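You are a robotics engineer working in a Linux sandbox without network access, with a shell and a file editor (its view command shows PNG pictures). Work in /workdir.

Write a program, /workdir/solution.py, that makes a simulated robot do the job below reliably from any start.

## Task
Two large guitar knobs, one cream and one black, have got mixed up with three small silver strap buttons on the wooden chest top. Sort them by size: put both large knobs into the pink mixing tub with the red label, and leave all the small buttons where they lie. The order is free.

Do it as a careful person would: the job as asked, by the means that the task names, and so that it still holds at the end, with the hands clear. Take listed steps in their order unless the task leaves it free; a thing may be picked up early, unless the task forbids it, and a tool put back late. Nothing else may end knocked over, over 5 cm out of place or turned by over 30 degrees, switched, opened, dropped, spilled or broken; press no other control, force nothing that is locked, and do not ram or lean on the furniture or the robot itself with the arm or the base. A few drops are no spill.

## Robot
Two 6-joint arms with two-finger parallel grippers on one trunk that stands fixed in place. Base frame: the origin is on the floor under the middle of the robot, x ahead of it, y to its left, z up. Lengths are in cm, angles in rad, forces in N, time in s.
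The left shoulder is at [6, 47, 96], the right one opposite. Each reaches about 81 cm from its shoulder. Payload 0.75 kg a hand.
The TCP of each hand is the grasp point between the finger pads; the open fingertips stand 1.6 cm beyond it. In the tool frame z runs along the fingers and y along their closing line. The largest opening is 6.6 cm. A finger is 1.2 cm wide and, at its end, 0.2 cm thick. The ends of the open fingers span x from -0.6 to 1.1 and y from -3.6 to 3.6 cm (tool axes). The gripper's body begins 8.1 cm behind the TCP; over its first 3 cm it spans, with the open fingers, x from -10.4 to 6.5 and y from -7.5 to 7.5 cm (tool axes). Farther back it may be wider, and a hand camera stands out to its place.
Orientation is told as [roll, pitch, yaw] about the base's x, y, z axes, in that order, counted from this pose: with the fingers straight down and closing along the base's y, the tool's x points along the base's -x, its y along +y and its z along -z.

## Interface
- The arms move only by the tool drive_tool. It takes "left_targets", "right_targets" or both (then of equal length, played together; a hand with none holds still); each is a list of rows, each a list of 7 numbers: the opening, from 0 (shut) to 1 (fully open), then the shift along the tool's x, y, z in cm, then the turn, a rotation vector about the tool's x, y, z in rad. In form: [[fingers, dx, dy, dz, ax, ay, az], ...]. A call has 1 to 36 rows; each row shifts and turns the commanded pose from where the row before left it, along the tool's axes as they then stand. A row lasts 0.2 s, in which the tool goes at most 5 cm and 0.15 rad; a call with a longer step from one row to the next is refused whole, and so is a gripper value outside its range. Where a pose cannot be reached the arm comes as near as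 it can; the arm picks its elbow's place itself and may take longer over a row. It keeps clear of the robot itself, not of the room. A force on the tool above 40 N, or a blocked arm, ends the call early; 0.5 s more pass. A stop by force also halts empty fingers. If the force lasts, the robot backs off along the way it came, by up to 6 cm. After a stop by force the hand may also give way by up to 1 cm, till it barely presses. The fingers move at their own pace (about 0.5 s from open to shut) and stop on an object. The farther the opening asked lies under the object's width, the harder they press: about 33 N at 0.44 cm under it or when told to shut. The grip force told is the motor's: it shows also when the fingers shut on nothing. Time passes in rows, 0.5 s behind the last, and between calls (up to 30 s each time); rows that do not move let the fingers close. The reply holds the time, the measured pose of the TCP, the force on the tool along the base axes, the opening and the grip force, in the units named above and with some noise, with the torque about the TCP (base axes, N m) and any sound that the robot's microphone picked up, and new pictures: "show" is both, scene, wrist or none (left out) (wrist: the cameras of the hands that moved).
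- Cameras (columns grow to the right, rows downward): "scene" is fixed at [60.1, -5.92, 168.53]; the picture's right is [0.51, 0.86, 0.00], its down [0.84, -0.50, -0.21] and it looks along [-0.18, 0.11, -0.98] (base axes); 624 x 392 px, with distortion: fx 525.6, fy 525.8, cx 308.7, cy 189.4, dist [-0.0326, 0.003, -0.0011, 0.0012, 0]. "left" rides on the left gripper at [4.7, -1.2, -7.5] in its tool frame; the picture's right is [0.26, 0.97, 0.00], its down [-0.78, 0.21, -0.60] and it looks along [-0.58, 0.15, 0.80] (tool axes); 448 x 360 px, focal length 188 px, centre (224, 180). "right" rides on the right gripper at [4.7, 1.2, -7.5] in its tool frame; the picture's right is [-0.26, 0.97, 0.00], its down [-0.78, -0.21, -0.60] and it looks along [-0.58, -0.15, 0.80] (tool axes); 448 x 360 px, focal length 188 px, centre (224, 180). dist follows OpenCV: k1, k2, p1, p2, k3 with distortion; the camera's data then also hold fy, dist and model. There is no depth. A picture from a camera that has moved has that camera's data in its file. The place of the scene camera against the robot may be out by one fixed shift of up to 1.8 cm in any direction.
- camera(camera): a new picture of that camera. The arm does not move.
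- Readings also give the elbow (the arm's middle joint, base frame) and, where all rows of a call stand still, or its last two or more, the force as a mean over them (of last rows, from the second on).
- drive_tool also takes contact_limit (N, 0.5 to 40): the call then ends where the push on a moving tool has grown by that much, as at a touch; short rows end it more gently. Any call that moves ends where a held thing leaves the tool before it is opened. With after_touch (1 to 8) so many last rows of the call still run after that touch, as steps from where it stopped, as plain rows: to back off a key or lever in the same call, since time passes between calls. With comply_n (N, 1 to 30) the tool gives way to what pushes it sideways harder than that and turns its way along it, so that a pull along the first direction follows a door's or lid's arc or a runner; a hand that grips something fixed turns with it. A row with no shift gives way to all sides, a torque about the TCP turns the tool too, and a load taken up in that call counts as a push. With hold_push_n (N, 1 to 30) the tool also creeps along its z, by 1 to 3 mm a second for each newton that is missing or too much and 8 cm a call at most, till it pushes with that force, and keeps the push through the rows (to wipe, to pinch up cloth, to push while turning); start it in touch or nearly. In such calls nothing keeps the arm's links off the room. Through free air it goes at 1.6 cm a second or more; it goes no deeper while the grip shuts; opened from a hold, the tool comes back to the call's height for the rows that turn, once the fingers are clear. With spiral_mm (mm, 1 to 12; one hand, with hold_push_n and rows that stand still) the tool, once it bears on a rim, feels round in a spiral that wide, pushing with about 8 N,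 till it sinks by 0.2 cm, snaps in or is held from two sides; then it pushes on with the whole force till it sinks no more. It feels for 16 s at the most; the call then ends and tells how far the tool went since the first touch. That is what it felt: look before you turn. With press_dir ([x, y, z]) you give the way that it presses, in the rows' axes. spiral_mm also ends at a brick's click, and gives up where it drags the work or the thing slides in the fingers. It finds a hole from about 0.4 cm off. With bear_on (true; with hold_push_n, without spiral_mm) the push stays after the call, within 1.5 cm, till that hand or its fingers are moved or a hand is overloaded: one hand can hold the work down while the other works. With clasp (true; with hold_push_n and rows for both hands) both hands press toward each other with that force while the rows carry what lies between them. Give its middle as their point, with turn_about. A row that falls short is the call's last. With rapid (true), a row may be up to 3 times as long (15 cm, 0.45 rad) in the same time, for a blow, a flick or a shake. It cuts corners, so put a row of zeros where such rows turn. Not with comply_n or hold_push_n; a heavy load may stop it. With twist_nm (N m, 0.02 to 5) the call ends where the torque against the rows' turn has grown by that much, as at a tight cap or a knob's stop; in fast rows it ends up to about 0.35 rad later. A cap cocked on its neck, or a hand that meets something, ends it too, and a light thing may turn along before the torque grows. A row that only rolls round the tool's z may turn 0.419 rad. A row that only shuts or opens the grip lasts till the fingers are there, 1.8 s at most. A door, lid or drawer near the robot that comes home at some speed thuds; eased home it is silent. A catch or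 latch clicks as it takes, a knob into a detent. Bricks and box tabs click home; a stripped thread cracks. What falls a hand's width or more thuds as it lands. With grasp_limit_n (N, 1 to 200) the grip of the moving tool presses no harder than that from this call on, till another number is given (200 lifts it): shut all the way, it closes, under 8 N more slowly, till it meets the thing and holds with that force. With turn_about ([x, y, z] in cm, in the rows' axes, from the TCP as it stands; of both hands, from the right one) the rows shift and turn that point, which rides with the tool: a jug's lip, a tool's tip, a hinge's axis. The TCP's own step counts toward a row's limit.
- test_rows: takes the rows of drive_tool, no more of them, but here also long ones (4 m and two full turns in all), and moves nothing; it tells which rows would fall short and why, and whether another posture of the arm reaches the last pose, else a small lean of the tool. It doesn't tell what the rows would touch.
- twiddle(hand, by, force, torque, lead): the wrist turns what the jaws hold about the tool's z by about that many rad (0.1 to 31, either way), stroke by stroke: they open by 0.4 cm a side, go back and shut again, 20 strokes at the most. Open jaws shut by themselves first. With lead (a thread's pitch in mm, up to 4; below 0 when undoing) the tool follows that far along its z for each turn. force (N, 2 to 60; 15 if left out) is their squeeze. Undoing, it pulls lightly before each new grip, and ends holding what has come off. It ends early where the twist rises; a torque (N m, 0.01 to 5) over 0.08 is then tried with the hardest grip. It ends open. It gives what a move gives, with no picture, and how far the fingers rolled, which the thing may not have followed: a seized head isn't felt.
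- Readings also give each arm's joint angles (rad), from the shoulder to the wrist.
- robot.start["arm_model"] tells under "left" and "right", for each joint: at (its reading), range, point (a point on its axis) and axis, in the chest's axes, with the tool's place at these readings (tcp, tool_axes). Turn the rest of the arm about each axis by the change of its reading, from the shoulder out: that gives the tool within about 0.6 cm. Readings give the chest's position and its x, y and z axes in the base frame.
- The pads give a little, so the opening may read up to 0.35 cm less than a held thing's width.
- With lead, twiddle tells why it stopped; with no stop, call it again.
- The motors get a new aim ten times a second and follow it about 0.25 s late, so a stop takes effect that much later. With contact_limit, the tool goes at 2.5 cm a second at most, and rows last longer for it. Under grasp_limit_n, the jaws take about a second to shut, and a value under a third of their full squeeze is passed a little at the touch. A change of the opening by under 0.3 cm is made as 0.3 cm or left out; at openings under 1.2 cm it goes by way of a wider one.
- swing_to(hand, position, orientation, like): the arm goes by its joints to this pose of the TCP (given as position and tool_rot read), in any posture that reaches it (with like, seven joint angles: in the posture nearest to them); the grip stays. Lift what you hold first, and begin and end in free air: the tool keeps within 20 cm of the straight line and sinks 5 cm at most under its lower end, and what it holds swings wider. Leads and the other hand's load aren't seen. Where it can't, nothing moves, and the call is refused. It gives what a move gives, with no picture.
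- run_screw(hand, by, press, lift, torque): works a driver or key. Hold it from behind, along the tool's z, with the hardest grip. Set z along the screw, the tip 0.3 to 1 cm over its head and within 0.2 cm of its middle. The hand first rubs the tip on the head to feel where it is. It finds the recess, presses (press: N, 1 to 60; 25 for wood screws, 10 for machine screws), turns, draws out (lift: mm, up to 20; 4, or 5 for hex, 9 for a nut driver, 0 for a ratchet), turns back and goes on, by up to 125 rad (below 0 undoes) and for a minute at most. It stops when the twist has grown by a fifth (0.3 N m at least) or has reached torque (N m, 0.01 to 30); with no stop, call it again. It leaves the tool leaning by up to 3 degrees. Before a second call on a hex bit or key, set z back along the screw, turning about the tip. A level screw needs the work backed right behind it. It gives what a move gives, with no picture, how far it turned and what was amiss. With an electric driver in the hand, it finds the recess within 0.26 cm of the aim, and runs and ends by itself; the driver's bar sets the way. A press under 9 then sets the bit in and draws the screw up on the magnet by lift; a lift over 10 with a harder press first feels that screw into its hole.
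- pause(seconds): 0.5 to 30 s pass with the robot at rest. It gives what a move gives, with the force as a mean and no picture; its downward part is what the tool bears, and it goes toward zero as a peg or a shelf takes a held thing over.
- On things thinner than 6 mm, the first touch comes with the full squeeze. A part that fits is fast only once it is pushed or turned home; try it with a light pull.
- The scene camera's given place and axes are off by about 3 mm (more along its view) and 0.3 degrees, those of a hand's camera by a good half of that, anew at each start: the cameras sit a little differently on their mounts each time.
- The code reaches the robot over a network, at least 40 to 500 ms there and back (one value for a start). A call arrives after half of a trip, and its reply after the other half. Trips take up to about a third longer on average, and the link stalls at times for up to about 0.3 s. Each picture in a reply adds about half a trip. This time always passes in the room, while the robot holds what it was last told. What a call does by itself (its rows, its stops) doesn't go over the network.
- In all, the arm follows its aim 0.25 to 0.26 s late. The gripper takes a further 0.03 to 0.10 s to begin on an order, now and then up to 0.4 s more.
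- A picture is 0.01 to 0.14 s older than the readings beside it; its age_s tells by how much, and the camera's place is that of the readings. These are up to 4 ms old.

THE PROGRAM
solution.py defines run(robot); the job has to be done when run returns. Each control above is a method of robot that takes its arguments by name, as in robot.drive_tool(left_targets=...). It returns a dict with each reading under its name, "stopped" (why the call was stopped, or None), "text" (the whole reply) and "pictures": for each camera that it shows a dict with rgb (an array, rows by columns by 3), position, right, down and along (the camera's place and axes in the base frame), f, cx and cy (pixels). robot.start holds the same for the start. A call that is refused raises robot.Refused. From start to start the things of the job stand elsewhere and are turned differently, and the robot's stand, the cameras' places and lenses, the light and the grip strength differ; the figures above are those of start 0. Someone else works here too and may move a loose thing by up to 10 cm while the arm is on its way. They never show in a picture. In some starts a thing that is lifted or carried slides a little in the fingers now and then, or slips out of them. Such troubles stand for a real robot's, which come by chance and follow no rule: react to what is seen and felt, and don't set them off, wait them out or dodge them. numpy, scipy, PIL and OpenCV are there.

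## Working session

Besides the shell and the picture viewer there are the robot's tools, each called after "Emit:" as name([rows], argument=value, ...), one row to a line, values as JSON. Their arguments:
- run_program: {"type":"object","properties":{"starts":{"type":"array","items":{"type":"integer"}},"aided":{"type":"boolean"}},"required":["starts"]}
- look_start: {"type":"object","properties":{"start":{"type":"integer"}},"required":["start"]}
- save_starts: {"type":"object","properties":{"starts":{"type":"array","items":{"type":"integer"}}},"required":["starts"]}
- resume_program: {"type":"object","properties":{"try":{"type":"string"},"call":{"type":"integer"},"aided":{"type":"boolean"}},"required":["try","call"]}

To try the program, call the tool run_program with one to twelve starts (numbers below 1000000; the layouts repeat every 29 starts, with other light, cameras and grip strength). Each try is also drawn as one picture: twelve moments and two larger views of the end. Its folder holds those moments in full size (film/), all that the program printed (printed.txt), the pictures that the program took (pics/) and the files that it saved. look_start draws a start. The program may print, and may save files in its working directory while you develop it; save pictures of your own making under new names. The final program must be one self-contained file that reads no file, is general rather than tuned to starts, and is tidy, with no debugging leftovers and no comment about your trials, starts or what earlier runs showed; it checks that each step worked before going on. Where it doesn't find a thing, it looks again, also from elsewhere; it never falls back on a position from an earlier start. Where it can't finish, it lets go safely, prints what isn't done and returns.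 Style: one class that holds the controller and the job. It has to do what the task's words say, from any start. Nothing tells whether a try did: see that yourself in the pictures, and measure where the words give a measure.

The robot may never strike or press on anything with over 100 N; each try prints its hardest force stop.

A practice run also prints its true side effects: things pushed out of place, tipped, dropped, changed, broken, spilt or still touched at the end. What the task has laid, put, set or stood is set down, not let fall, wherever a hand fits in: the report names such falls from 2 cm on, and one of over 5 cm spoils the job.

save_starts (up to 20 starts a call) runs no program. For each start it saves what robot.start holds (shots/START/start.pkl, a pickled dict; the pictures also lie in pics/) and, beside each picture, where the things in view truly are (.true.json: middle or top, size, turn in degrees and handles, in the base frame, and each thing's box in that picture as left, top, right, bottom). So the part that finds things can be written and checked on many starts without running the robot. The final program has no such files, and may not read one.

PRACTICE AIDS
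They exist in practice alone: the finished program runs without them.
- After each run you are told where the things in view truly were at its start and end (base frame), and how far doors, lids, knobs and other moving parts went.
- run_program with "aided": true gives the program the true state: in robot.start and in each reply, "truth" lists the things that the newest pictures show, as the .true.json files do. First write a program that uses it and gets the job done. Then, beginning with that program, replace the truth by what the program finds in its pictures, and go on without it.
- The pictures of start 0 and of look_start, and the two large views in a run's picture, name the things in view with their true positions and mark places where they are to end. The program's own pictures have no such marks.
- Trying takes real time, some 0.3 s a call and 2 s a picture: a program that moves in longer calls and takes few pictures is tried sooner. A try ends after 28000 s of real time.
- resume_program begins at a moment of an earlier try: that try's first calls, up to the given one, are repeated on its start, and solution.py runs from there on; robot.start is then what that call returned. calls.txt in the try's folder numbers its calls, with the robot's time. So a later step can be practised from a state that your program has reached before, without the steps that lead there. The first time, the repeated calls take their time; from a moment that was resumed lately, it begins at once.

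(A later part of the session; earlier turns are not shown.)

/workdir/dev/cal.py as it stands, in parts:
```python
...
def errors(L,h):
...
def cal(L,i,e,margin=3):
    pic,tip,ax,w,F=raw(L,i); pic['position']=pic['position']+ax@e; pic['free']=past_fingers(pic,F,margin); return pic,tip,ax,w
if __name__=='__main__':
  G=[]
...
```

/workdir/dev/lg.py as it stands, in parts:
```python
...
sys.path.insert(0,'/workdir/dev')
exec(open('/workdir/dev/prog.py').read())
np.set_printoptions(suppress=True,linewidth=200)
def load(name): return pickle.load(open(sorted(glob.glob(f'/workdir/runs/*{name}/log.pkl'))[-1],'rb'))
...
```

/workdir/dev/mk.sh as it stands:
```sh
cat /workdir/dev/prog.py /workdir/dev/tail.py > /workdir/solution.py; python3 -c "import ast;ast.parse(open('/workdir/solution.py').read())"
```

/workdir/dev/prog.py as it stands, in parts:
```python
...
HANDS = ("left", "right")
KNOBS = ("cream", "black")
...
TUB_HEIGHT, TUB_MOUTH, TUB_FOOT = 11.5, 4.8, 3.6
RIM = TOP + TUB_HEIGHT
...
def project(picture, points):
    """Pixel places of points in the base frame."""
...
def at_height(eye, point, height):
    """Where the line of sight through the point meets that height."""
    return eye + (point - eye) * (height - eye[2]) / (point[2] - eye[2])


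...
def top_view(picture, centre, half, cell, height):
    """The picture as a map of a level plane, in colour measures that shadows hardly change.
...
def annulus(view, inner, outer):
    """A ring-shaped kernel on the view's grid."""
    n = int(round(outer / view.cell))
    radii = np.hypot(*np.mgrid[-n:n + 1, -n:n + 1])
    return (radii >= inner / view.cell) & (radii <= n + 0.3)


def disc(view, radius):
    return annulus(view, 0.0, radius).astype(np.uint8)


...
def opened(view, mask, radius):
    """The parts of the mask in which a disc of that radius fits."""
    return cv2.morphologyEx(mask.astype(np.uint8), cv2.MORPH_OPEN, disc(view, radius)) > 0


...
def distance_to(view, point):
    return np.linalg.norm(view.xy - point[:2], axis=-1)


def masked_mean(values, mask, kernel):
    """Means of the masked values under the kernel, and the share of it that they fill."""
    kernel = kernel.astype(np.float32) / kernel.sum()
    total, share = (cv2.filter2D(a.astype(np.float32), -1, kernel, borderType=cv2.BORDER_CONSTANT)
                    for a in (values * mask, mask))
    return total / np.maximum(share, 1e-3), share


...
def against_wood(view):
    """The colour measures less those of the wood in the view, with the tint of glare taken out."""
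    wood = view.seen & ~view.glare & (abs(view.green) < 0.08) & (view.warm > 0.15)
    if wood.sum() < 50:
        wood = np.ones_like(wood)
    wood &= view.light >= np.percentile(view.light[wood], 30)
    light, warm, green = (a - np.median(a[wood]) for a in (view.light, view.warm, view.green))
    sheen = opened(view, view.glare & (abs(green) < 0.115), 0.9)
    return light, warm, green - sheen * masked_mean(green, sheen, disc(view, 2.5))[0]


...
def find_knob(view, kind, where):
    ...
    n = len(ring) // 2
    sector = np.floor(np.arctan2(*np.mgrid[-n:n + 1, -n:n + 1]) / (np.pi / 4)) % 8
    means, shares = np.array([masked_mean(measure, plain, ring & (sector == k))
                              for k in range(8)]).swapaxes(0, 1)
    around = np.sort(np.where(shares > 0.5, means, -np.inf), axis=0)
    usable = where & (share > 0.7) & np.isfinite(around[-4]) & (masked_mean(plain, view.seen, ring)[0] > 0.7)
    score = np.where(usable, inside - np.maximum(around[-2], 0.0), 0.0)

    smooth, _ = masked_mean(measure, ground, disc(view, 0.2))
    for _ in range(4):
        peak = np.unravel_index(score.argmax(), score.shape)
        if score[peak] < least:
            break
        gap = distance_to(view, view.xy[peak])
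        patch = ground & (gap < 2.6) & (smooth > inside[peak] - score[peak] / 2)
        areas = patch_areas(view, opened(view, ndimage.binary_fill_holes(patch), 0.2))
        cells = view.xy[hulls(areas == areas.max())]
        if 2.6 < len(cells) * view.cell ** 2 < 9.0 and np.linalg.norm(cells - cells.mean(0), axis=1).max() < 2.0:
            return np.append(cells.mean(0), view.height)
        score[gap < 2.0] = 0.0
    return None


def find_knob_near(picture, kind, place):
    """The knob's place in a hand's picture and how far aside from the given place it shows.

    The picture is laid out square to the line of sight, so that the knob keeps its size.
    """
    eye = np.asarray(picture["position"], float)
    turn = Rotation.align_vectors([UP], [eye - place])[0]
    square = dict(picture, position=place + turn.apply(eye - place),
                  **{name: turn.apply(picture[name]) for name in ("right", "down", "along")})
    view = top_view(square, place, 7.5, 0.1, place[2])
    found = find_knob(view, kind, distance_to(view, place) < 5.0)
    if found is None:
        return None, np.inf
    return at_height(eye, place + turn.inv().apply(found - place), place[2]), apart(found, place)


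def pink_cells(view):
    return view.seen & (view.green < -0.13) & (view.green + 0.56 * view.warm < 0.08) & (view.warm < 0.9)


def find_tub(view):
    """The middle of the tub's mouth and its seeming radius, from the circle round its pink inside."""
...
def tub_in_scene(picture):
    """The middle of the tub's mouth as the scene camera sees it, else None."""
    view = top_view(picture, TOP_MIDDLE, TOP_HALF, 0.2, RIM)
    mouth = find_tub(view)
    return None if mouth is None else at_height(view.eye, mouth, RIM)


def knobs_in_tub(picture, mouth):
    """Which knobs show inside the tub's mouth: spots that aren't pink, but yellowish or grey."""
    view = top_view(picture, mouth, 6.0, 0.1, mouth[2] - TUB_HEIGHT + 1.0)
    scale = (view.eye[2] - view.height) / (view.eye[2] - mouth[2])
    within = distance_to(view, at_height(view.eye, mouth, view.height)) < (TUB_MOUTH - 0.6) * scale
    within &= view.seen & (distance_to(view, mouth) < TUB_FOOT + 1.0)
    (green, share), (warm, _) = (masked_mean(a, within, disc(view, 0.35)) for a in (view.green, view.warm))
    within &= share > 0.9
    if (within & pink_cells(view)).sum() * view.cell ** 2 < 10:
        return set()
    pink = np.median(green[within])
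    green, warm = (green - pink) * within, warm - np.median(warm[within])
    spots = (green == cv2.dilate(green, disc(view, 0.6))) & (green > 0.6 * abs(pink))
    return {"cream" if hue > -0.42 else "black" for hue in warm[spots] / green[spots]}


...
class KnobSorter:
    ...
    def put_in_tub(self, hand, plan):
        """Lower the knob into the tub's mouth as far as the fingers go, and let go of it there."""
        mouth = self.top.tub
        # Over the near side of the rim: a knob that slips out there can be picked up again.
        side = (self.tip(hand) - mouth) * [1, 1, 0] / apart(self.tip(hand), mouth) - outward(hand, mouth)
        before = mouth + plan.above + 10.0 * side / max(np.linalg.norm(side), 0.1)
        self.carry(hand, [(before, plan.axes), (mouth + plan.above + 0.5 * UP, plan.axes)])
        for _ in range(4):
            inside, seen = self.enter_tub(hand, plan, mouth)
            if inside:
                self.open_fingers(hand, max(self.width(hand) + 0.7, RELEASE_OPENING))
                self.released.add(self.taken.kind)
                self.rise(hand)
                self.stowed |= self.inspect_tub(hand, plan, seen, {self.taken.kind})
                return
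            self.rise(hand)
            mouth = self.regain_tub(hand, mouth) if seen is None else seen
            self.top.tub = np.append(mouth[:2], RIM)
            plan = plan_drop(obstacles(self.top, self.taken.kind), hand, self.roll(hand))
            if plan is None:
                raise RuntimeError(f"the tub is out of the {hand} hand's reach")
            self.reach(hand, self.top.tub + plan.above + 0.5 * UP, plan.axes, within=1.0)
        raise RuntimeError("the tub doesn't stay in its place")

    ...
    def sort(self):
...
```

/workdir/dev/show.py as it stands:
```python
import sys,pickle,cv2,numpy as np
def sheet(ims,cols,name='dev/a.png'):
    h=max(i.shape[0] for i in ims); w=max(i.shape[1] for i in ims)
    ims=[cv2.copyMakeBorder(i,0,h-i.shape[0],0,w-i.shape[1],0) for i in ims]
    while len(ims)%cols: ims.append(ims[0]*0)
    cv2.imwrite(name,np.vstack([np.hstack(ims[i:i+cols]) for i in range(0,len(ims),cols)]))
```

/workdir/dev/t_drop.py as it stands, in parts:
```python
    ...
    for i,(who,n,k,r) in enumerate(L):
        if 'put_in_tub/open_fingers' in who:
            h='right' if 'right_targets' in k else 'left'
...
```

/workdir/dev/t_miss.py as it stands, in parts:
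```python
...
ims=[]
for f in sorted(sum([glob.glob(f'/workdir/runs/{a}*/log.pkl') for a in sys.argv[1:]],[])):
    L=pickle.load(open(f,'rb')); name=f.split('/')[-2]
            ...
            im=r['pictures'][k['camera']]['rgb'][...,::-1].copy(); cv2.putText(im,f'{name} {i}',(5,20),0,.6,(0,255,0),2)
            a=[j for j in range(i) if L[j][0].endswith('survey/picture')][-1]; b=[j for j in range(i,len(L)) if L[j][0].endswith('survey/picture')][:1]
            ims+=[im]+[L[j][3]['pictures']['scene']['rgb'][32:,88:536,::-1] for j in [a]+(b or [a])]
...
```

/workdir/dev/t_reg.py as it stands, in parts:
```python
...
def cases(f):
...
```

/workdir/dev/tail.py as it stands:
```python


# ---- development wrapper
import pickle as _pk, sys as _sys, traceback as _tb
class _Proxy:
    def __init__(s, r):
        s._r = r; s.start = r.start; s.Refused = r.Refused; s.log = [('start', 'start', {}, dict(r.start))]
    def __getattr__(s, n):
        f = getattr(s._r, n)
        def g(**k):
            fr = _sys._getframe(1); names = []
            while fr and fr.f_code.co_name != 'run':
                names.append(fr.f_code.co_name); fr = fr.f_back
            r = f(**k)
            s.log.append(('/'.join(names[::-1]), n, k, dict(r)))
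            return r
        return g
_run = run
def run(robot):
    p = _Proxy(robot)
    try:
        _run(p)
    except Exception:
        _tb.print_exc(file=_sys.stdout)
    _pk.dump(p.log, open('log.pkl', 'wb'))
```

View /workdir/dev/a.png

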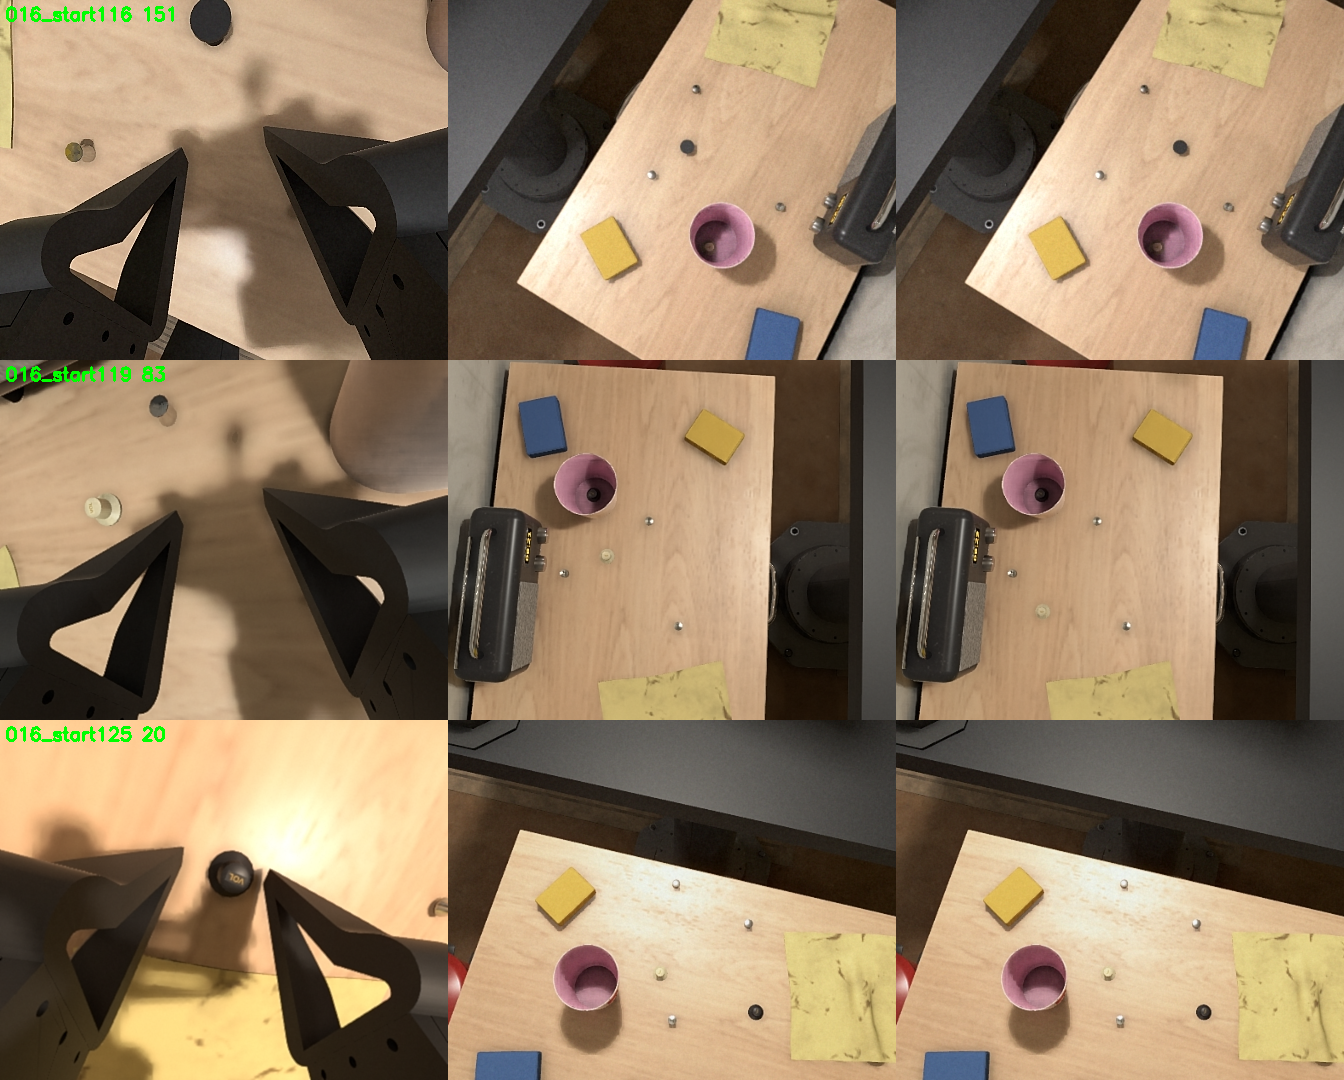

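```bash
cd /workdir; cat > dev/t_one.py <<'E'
import sys;sys.path.insert(0,'/workdir/dev')
from t_reg import *
import re
src=open('/workdir/dev/prog.py').read().replace("    smooth, _ = masked_mean(measure, ground","    G.update(locals())\n    smooth, _ = masked_mean(measure, ground")
src=src.replace("        if 2.6 < len(cells)","        print('peak',score[peak],len(cells)*view.cell**2,areas.max(),np.linalg.norm(cells - cells.mean(0), axis=1).max()); G['patch']=patch\n        if 2.6 < len(cells)")
G={}; d={'G':G}; exec(src,d)
f=glob.glob(f'/workdir/runs/{sys.argv[1]}/log.pkl')[0]
def col(a,lo,hi): return cv2.resize(cv2.applyColorMap(np.clip((a-lo)/(hi-lo)*255,0,255).astype('uint8'),cv2.COLORMAP_JET),None,fx=2,fy=2,interpolation=0)
for name,i,pic,pl,z in cases(f):
    if i==int(sys.argv[2]):
        print(d['find_knob_near'](pic,sys.argv[3],pl)); g=G; m=g['measure']; print(g['score'].max())
        lo,hi=(-.2,2) if sys.argv[3]=='black' else (-.05,.15)
        sheet([col(g['light'],-2,1),col(g['warm'],-.7,.5),col(g['green'],-.15,.15),col(m,lo,hi),col(g['dark']*1.,0,1),col(g['unlike']*1.,0,1),col(g['ground']*1.,0,1),col(g['plain']*1.,0,1),col(g['usable']*1.,0,1),col(g['score'],0,hi)],5,'/workdir/dev/a.png')
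E
python3 dev/t_one.py 016_start125 20 black
```

```text
(None, inf)
0.8666646
```

View /workdir/dev/a.png

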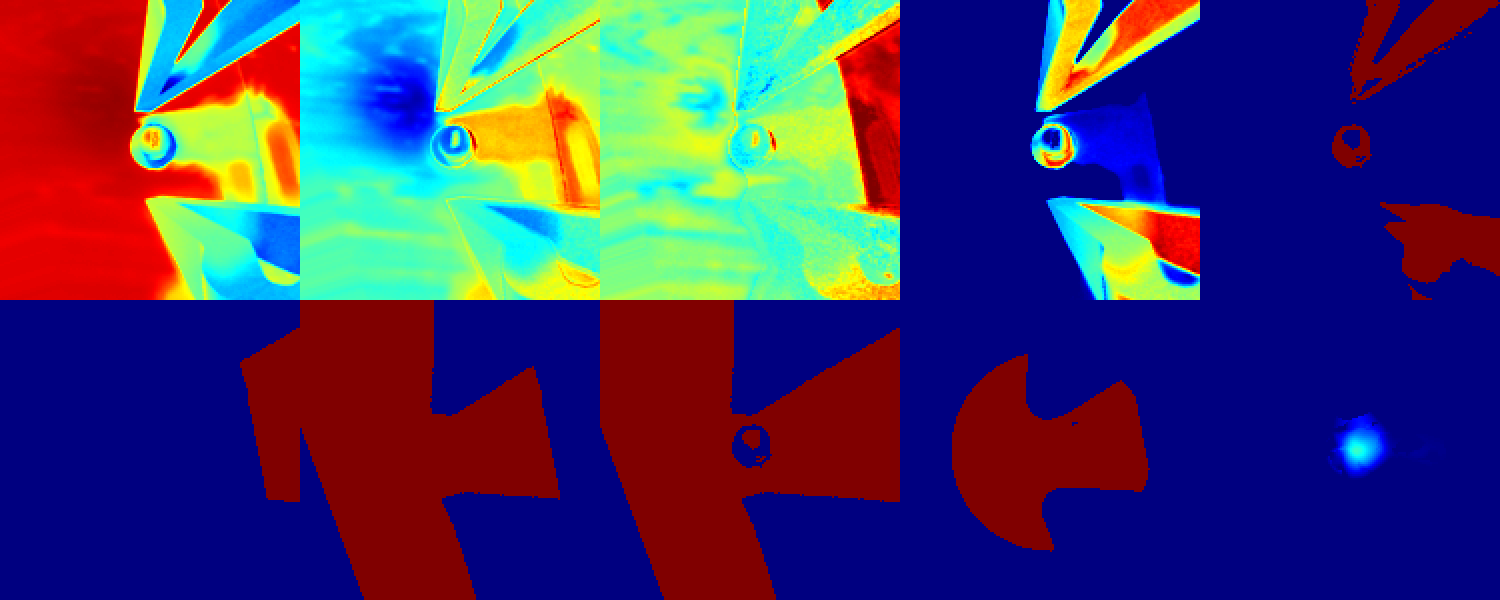

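```bash
cd /workdir; cp dev/prog.py dev/prog_v4.py; python3 - <<'E'
s=open('dev/prog.py').read()
old=s[s.index("    wood &= view.light >= np.percentile"):s.index("    sheen = opened(")]
new='''    wood &= view.light >= np.percentile(view.light[wood], 30)
    light = view.light - np.median(view.light[wood | (view.seen & view.glare)])
    warm, green = (a - np.median(a[wood]) for a in (view.warm, view.green))
'''
s=s.replace(old,new)
old=s[s.index("        if 2.6 < len(cells)"):s.index("            return np.append(cells.mean(0), view.height)")]
new='''        area, spread = len(cells) * view.cell ** 2, np.linalg.norm(cells - cells.mean(0), axis=1).max()
        if 2.6 < area < 9.0 and spread < 2.0 and areas.max() > 0.85 * area:
'''
s=s.replace(old,new)
open('dev/prog.py','w').write(s)
E
python3 dev/t_reg.py dev/prog_v4.py dev/prog.py cream;python3 dev/t_reg.py dev/prog_v4.py dev/prog.py black; python3 dev/t_sc.py dev/prog.py
```

```text
534 old 219 new 219
[]
[[0.037 2.71  2.58  0.899]
 [0.039 3.753 3.45  0.932]
 [0.046 4.289 4.13  0.961]
 [0.059 4.75  4.64  0.976]
 [0.066 5.264 5.171 0.984]
 [0.07  5.61  5.48  0.987]]
534 old 302 new 303
[('016_start125', 20)]
[[1.062 2.97  2.84  0.943]
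 [1.142 3.112 2.991 0.956]
 [1.253 3.94  3.822 0.968]
 [1.563 4.59  4.48  0.977]
 [1.714 5.259 5.14  0.985]
 [2.128 6.86  6.65  0.989]]
31 FALSE black [66.3 -1.5 75.4] 0.954
43 FALSE black [ 27.4 -24.1  75.4] 1.085
59 FALSE cream [27.1 -7.3 75.4] 0.033
73 FALSE black [31.2 -9.1 75.4] 1.149
83 black WRONG [ 29.9 -11.9  75.4] [49.2  8.7 75.7] FALSE black [48.9  8.4 75.4] 1.540
93 FALSE black [ 66.7 -39.5  75.4] 1.110
104 FALSE black [ 38.8 -12.8  75.4] 1.231
cream [[0.037, 5.0, 111.0], [0.04, 4.92, 7.0], [0.041, 4.24, 47.0], [0.041, 4.64, 123.0], [0.044, 5.24, 86.0]] [[0.037, 4.24], [0.053, 5.12], [0.066, 5.64]]
black [[1.349, 3.96, 93.0], [1.361, 4.12, 80.0], [1.386, 4.36, 24.0], [1.392, 4.72, 97.0], [1.42, 4.76, 99.0]] [[1.349, 3.52], [1.546, 4.44], [1.758, 8.32]]
[[0.004, 96.0], [0.005, 52.0], [0.008, 53.0], [0.009, 82.0], [0.009, 86.0], [0.135, 15.0], [0.146, 90.0]]
```

View /workdir/dev/a.png

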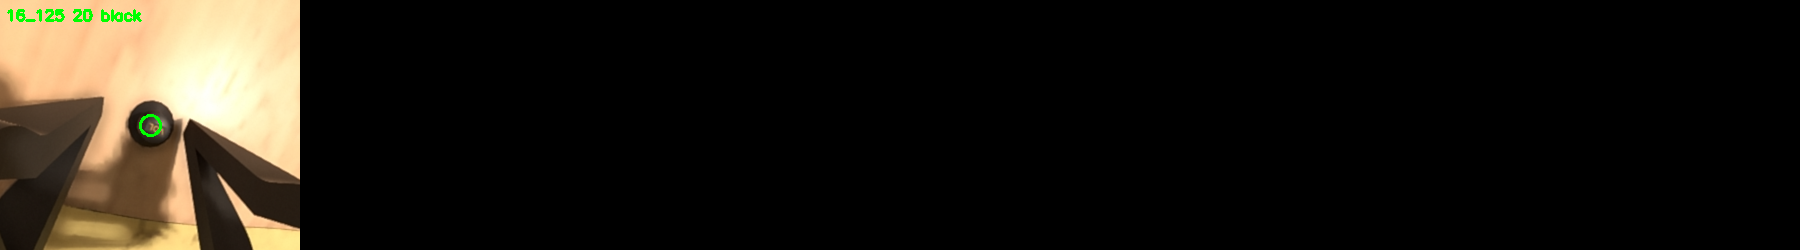

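```bash
cd /workdir; python3 - <<'E'
s=open('dev/prog.py').read()
s=s.replace("        if 2.6 < area < 9.0 and spread < 2.0 and areas.max() > 0.85 * area:","        if 2.6 < area < 9.0 and spread < 2.0:")
open('dev/prog.py','w').write(s)
E
cat > dev/t_in.py <<'E'
import sys;sys.path.insert(0,'/workdir/dev')
from cal import *
from show import sheet
from multiprocessing import Pool
src=open('/workdir/dev/prog.py').read().replace("    spots = (green == cv2.dilate","    G.update(locals())\n    spots = (green == cv2.dilate")
G={}; d={'G':G}; exec(src,d)
def work(f):
    L=pickle.load(open(f,'rb')); name=f.split('/')[-2]; M={}; out=[]; rel=0; mouth=None
    for h in HANDS:
        E,n=errors(L,h); M[h]=np.median(E,0) if len(E) else np.zeros(3)
    for i,(who,n,k,r) in enumerate(L):
        if 'put_in_tub/open_fingers' in who: rel+=1
        if n!='camera': continue
        if who.endswith('survey/picture'):
            pic=r['pictures']['scene']; seen=mouth=tub_in_scene(pic)
        elif 'inspect_tub' in who:
            pic,tip,ax,w=cal(L,i,M[k['camera']]); seen=find_tub(top_view(pic,np.append(tip[:2],RIM),18.,.15,RIM))
        else: continue
        if seen is None: continue
        G.clear(); res=d['knobs_in_tub'](pic,seen)
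        if not G: continue
        g,w,v,p=G['green'],G['warm'],G['view'],G['pink']
        sp=(g==cv2.dilate(g,disc(v,.6)))&(g>.25*abs(p))
        px=project(pic,np.dstack([v.xy,np.full(v.xy.shape[:2],v.height)])).astype('f')
        im=cv2.remap(pic['rgb'][...,::-1].copy(),px,None,1)
        out.append((name,i,k['camera'],rel,sorted(res),p,sorted([(round(float(a/abs(p)),2),round(float(b/a),2)) for a,b in zip(g[sp],w[sp])])[::-1][:4],im))
    return out
if __name__=='__main__':
    fs=sorted(sum([glob.glob(f'/workdir/runs/{a}*/log.pkl') for a in sys.argv[1:]],[]))
    R=sum(Pool(2).map(work,fs),[]); ims=[]
    print(len(R))
    for x in R:
        if len(x[4])!=x[3]:
            print(*x[:5],round(float(x[5]),2),x[6]); im=cv2.resize(cv2.convertScaleAbs(x[7],alpha=1.5),None,fx=1.5,fy=1.5); cv2.putText(im,f'{x[0][9:]} {x[1]}',(3,14),0,.5,(0,255,0),1); ims.append(im)
    sheet(ims[:50],10,'/workdir/dev/a.png')
    e=[x[6][0][0] for x in R if x[3]==0 and x[6]]; print('empty',sum(x[3]==0 for x in R),sorted(e)[::-1][:10])
E
python3 dev/t_in.py 014 015 016
```

```text
186
014_start17 110 scene 1 [] -0.27 [(0.54, -0.37)]
014_start17 139 scene 1 [] -0.27 [(0.55, -0.21)]
014_start17 174 right 2 ['cream'] -0.29 [(1.09, -0.31), (1.06, -0.37)]
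014_start19 131 left 2 ['cream'] -0.33 [(0.82, -0.0)]
014_start19 135 left 2 ['cream'] -0.31 [(1.08, -0.14)]
014_start19 137 scene 2 ['cream'] -0.3 [(1.01, -0.12)]
014_start4 57 scene 1 [] -0.33 [(0.54, 0.48), (0.29, -1.84), (0.28, -1.84), (0.28, -1.88)]
014_start4 85 scene 1 [] -0.33 [(0.51, 0.41), (0.29, -1.77), (0.29, -1.78), (0.29, -1.89)]
014_start4 107 scene 1 [] -0.32 [(0.53, 0.29), (0.28, -1.93), (0.28, -2.03), (0.27, -2.07)]
015_start13 103 right 2 ['cream'] -0.3 [(0.94, 0.18), (0.93, 0.24), (0.32, 1.14), (0.27, -2.62)]
015_start13 106 right 2 ['cream'] -0.3 [(0.73, 0.32), (0.7, 0.41), (0.41, -0.06)]
015_start22 97 right 2 ['cream'] -0.3 [(1.13, -0.2), (0.62, 0.21), (0.29, -1.88), (0.29, -1.97)]
015_start22 100 right 2 ['cream'] -0.29 [(1.11, -0.17), (0.41, 0.62), (0.26, -1.78), (0.25, -1.75)]
015_start22 102 scene 2 ['cream'] -0.3 [(1.06, -0.12), (0.4, 0.09), (0.27, -1.23)]
015_start24 89 left 2 ['cream'] -0.27 [(1.14, -0.13), (0.77, 0.07), (0.27, -1.9)]
015_start25 66 right 1 [] -0.33 [(0.51, 0.5), (0.34, -1.59), (0.31, -1.29), (0.3, -1.43)]
015_start25 71 scene 1 [] -0.33 [(0.49, 0.63), (0.31, -1.27), (0.27, -1.28), (0.26, -1.44)]
015_start25 100 scene 1 [] -0.32 [(0.44, 0.64), (0.29, -1.31), (0.27, -1.28), (0.26, -1.41)]
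015_start25 134 right 2 ['cream'] -0.3 [(1.01, -0.19), (1.01, -0.19), (0.51, 0.29), (0.31, -1.7)]
015_start25 136 scene 2 ['cream'] -0.32 [(1.03, -0.08), (0.4, 0.29)]
015_start28 103 right 1 [] -0.33 [(0.58, 0.97), (0.38, -1.19), (0.37, -1.2), (0.37, -1.25)]
015_start28 171 right 2 ['cream'] -0.25 [(1.11, 0.41), (0.68, 0.59)]
015_start8 97 right 2 ['cream'] -0.31 [(1.09, -0.16), (0.54, -0.15), (0.45, -0.12), (0.25, -2.34)]
015_start8 100 right 2 ['cream'] -0.33 [(1.03, -0.18), (0.49, -0.03), (0.48, -0.25), (0.29, -1.92)]
015_start8 102 scene 2 ['cream'] -0.32 [(0.99, 0.07)]
016_start116 200 left 2 ['cream'] -0.31 [(0.74, 0.5), (0.74, 0.48), (0.33, -1.77), (0.29, -1.67)]
016_start118 140 right 2 ['cream'] -0.28 [(1.18, -0.08), (1.18, -0.14), (0.33, -1.95)]
016_start118 143 right 2 ['cream'] -0.29 [(1.16, -0.2), (1.15, -0.05), (0.28, 1.05)]
016_start118 145 scene 2 ['cream'] -0.32 [(1.1, -0.23), (0.46, -0.42)]
016_start119 175 right 2 ['cream'] -0.25 [(1.23, -0.25), (0.28, -2.47), (0.27, -2.67)]
016_start119 177 scene 2 ['cream'] -0.27 [(1.07, -0.08)]
016_start120 106 right 2 ['cream'] -0.28 [(1.13, -0.12)]
016_start120 109 right 2 ['cream'] -0.28 [(1.07, -0.1), (0.26, -2.67), (0.25, -2.63), (0.25, -2.75)]
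016_start120 111 scene 2 ['cream'] -0.27 [(1.08, -0.14), (0.71, -0.15)]
016_start121 112 right 2 ['cream'] -0.27 [(1.21, -0.15), (0.39, -1.85), (0.38, -2.0), (0.37, -1.99)]
016_start122 121 right 2 ['cream'] -0.28 [(1.12, -0.33), (0.3, -2.2), (0.28, -2.24)]
016_start122 124 right 2 ['cream'] -0.28 [(1.08, -0.23)]
016_start122 126 scene 2 ['cream'] -0.33 [(1.02, -0.37), (0.4, -1.55), (0.4, -1.58), (0.4, -1.58)]
016_start123 99 left 2 ['black'] -0.27 [(0.97, -0.52), (0.58, 0.6), (0.33, -1.72), (0.33, -1.78)]
016_start123 102 left 2 ['black'] -0.26 [(0.89, -0.72), (0.34, 1.83), (0.3, -1.66), (0.28, -1.84)]
016_start123 104 scene 2 ['black'] -0.31 [(0.92, -0.79), (0.51, -1.62), (0.51, -1.63), (0.46, 0.31)]
016_start123 115 scene 2 ['black'] -0.3 [(0.94, -0.78), (0.5, -1.63), (0.5, -1.64), (0.46, 0.31)]
016_start123 125 scene 2 ['black'] -0.3 [(0.93, -0.78), (0.51, -1.63), (0.5, -1.62), (0.46, 0.35)]
016_start123 135 scene 2 ['black'] -0.3 [(0.93, -0.78), (0.5, -1.65), (0.5, -1.65), (0.45, 0.36)]
016_start124 109 scene 1 [] -0.28 [(0.39, -0.37)]
016_start125 130 right 2 ['cream'] -0.32 [(1.0, -0.02), (0.43, -1.75)]
016_start125 133 right 2 ['cream'] -0.3 [(1.12, -0.13), (0.39, -1.88), (0.38, -1.7), (0.34, -1.79)]
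016_start125 135 scene 2 ['cream'] -0.3 [(1.11, -0.18)]
empty 45 [0.53, 0.52, 0.51, 0.51, 0.5, 0.5, 0.48, 0.48, 0.48, 0.47]
```

View /workdir/dev/a.png

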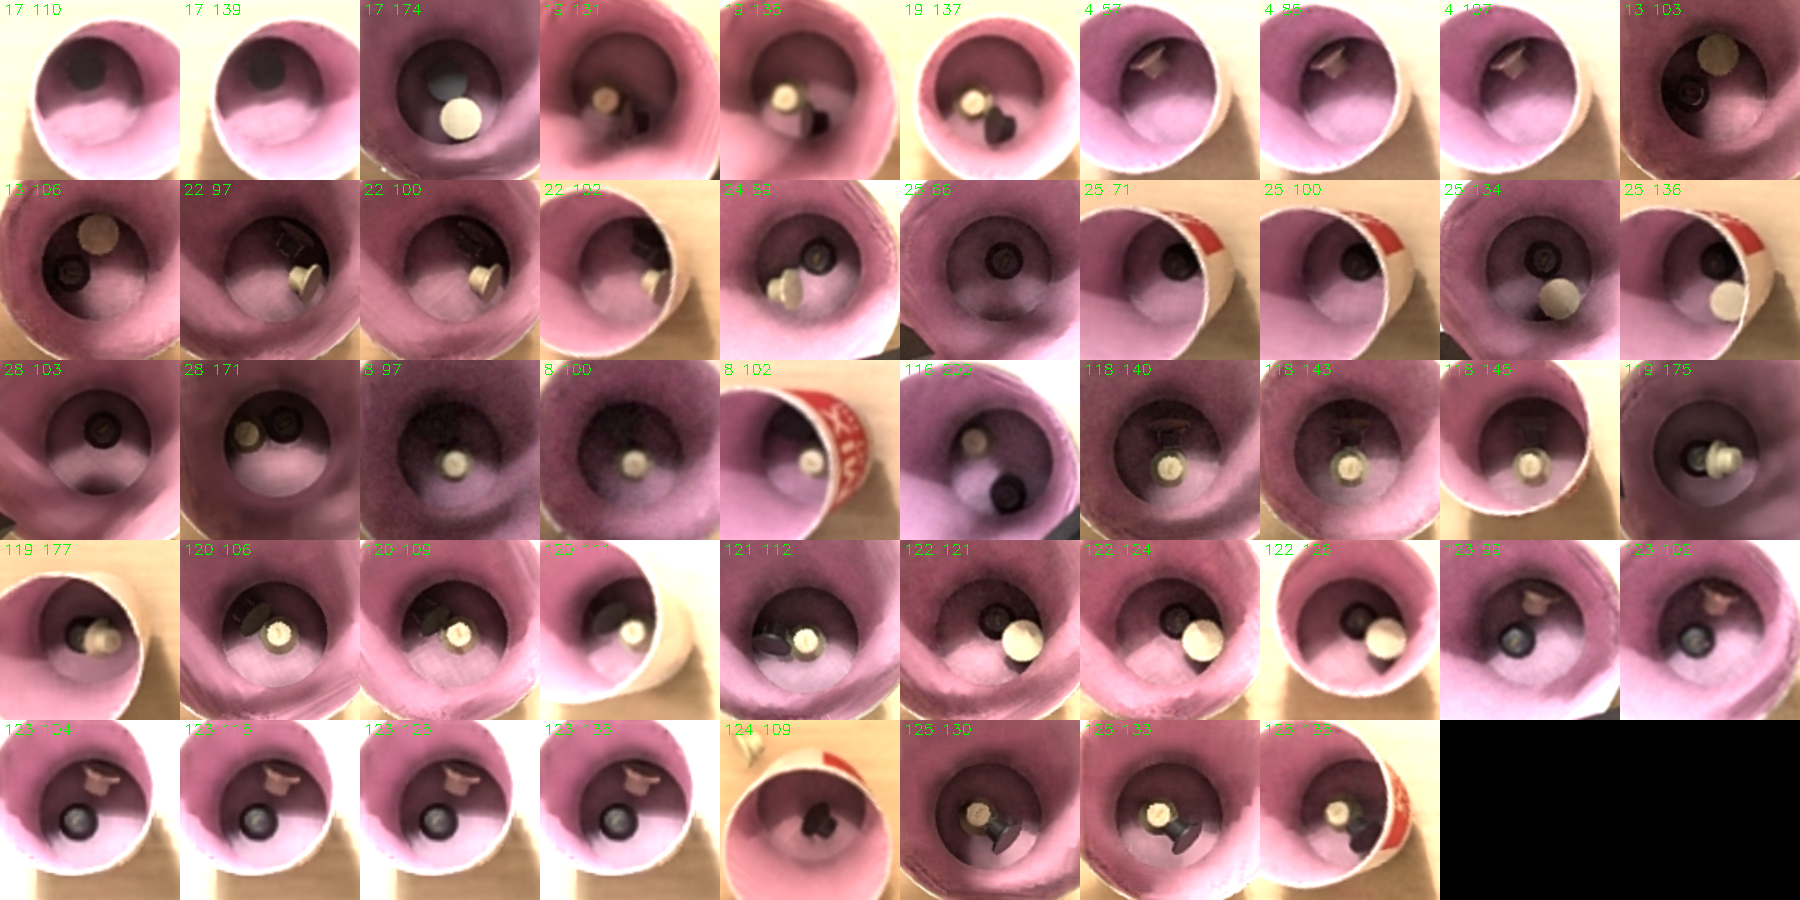

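```bash
cd /workdir; cat > dev/t_in2.py <<'E'
import sys;sys.path.insert(0,'/workdir/dev')
from cal import *
from show import sheet
from multiprocessing import Pool
def work(f):
    L=pickle.load(open(f,'rb')); name=f.split('/')[-2]; M={}; out=[]; inside=set(); kind=None
    for h in HANDS:
        E,n=errors(L,h); M[h]=np.median(E,0) if len(E) else np.zeros(3)
    for i,(who,n,k,r) in enumerate(L):
        if n=='camera' and who.endswith('pick/sight_knob/look/picture'):
            pic,tip,ax,w=cal(L,i,M[k['camera']]); c={kk:find_knob_near(pic,kk,np.append(tip[:2],75.45))[1] for kk in KNOBS}; kind=min(c,key=c.get)
        if 'put_in_tub/open_fingers' in who: inside=inside|{kind}
        if n!='camera': continue
        if who.endswith('survey/picture'):
            pic=r['pictures']['scene']; seen=tub_in_scene(pic)
        elif 'inspect_tub' in who:
            pic,tip,ax,w=cal(L,i,M[k['camera']]); seen=find_tub(top_view(pic,np.append(tip[:2],RIM),18.,.15,RIM))
        else: continue
        if seen is not None: out.append((name,i,k['camera'],inside,pic,seen))
    return out
if __name__=='__main__':
    fs=sorted(sum([glob.glob(f'/workdir/runs/{a}*/log.pkl') for a in sys.argv[1:]],[]))
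    R=sum(Pool(2).map(work,fs),[])
    for p in glob.glob('/workdir/shots/*/start.pkl'):
        pic=pickle.load(open(p,'rb'))['pictures']['scene']; R.append(('shot_____'+p.split('/')[-2],0,'scene',set(),pic,tub_in_scene(pic)))
    pickle.dump(R,open('/workdir/data/in.pk','wb')); print(len(R))
E
python3 dev/t_in2.py 012 013 014 015 016
cat > dev/t_in3.py <<'E'
import sys;sys.path.insert(0,'/workdir/dev')
from lg import *
from show import sheet
def feats(picture,mouth):
    view = top_view(picture, mouth, 6.0, 0.1, mouth[2] - TUB_HEIGHT + 1.0)
    scale = (view.eye[2] - view.height) / (view.eye[2] - mouth[2])
    within = view.seen&(distance_to(view, at_height(view.eye, mouth, view.height)) < (TUB_MOUTH - 0.6) * scale)
    floor = within & (distance_to(view, mouth) < TUB_FOOT)
    if (floor & pink_cells(view)).sum() * view.cell ** 2 < 8: return view,None
    ring = annulus(view, 1.4, 2.0); n = len(ring) // 2
    sector = np.floor(np.arctan2(*np.mgrid[-n:n + 1, -n:n + 1]) / (np.pi / 4)) % 8
    out=[]
    pink=abs(np.median(view.green[within]))
    for m in (-view.light, view.light, view.green/pink, view.light+view.green/pink, -view.light+.3*view.green/pink):
        ins,share=masked_mean(m,within,disc(view,.7))
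        means, shares = np.array([masked_mean(m, within, ring & (sector == k)) for k in range(8)]).swapaxes(0, 1)
        around = np.sort(np.where(shares > 0.5, means, -np.inf), axis=0)
        ok=floor&(share>.8)&np.isfinite(around[-5])
        out.append(np.where(ok,ins-around[-1],-1).max())
        out.append(np.where(ok,ins-around[-2],-1).max())
    return view,out
R=pickle.load(open('/workdir/data/in.pk','rb')); F=[]
for name,i,cam,ins,pic,seen in R:
    if seen is None: continue
    v,f=feats(pic,seen)
    if f: F.append(['cream' in ins,'black' in ins]+f)
F=np.array(F,float)
for j,nm in enumerate('dark1 dark2 bright1 bright2 green1 green2 bg1 bg2 dg1 dg2'.split()):
    print(nm,*[f"{lab}:{np.percentile(F[(F[:,0]==c)&(F[:,1]==b),2+j],[0,10,50,90,100]).round(2)}" for lab,c,b in (('none',0,0),('c',1,0),('b',0,1),('cb',1,1))])
E
python3 dev/t_in3.py
```

```text
375
dark1 none:[0.07 0.12 0.16 0.23 0.38] c:[0.05 0.1  0.2  0.39 0.51] b:[0.12 0.18 0.33 0.62 0.75] cb:[0.11 0.19 0.38 0.63 0.84]
dark2 none:[0.16 0.23 0.28 0.38 0.62] c:[0.1  0.14 0.34 0.62 0.73] b:[0.15 0.25 0.38 0.69 0.78] cb:[0.19 0.31 0.49 0.77 1.03]
bright1 none:[-0.06 -0.01  0.07  0.14  0.27] c:[-0.07  0.03  0.09  0.2   0.52] b:[-0.    0.03  0.07  0.19  0.29] cb:[-0.02  0.08  0.2   0.38  0.71]
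bright2 none:[-0.01  0.06  0.11  0.25  0.39] c:[0.06 0.1  0.17 0.37 0.78] b:[0.06 0.12 0.16 0.39 0.67] cb:[0.08 0.17 0.39 0.69 0.78]
green1 none:[-0.02  0.02  0.04  0.11  0.17] c:[0.12 0.46 0.58 0.76 0.81] b:[0.07 0.14 0.38 0.5  0.53] cb:[0.09 0.32 0.52 0.7  0.76]
green2 none:[-0.    0.05  0.07  0.16  0.51] c:[0.16 0.51 0.62 0.78 0.84] b:[0.1  0.16 0.44 0.52 0.58] cb:[0.33 0.45 0.62 0.75 0.8 ]
bg1 none:[-0.18 -0.01  0.09  0.22  0.45] c:[0.03 0.2  0.59 0.88 1.16] b:[0.06 0.07 0.15 0.38 0.41] cb:[0.18 0.34 0.72 1.05 1.41]
bg2 none:[-0.03  0.07  0.17  0.4   0.57] c:[0.11 0.42 0.72 1.04 1.52] b:[0.11 0.16 0.25 0.6  0.73] cb:[0.2  0.59 0.89 1.23 1.47]
dg1 none:[0.07 0.11 0.15 0.21 0.38] c:[0.04 0.1  0.18 0.41 0.53] b:[0.19 0.23 0.4  0.74 0.86] cb:[0.1  0.19 0.36 0.62 0.91]
dg2 none:[0.15 0.22 0.26 0.36 0.58] c:[0.12 0.16 0.32 0.57 0.77] b:[0.25 0.28 0.48 0.78 0.93] cb:[0.22 0.31 0.48 0.72 0.94]
```

```bash
cd /workdir; sh dev/mk.sh
```

```text
(no output)
```

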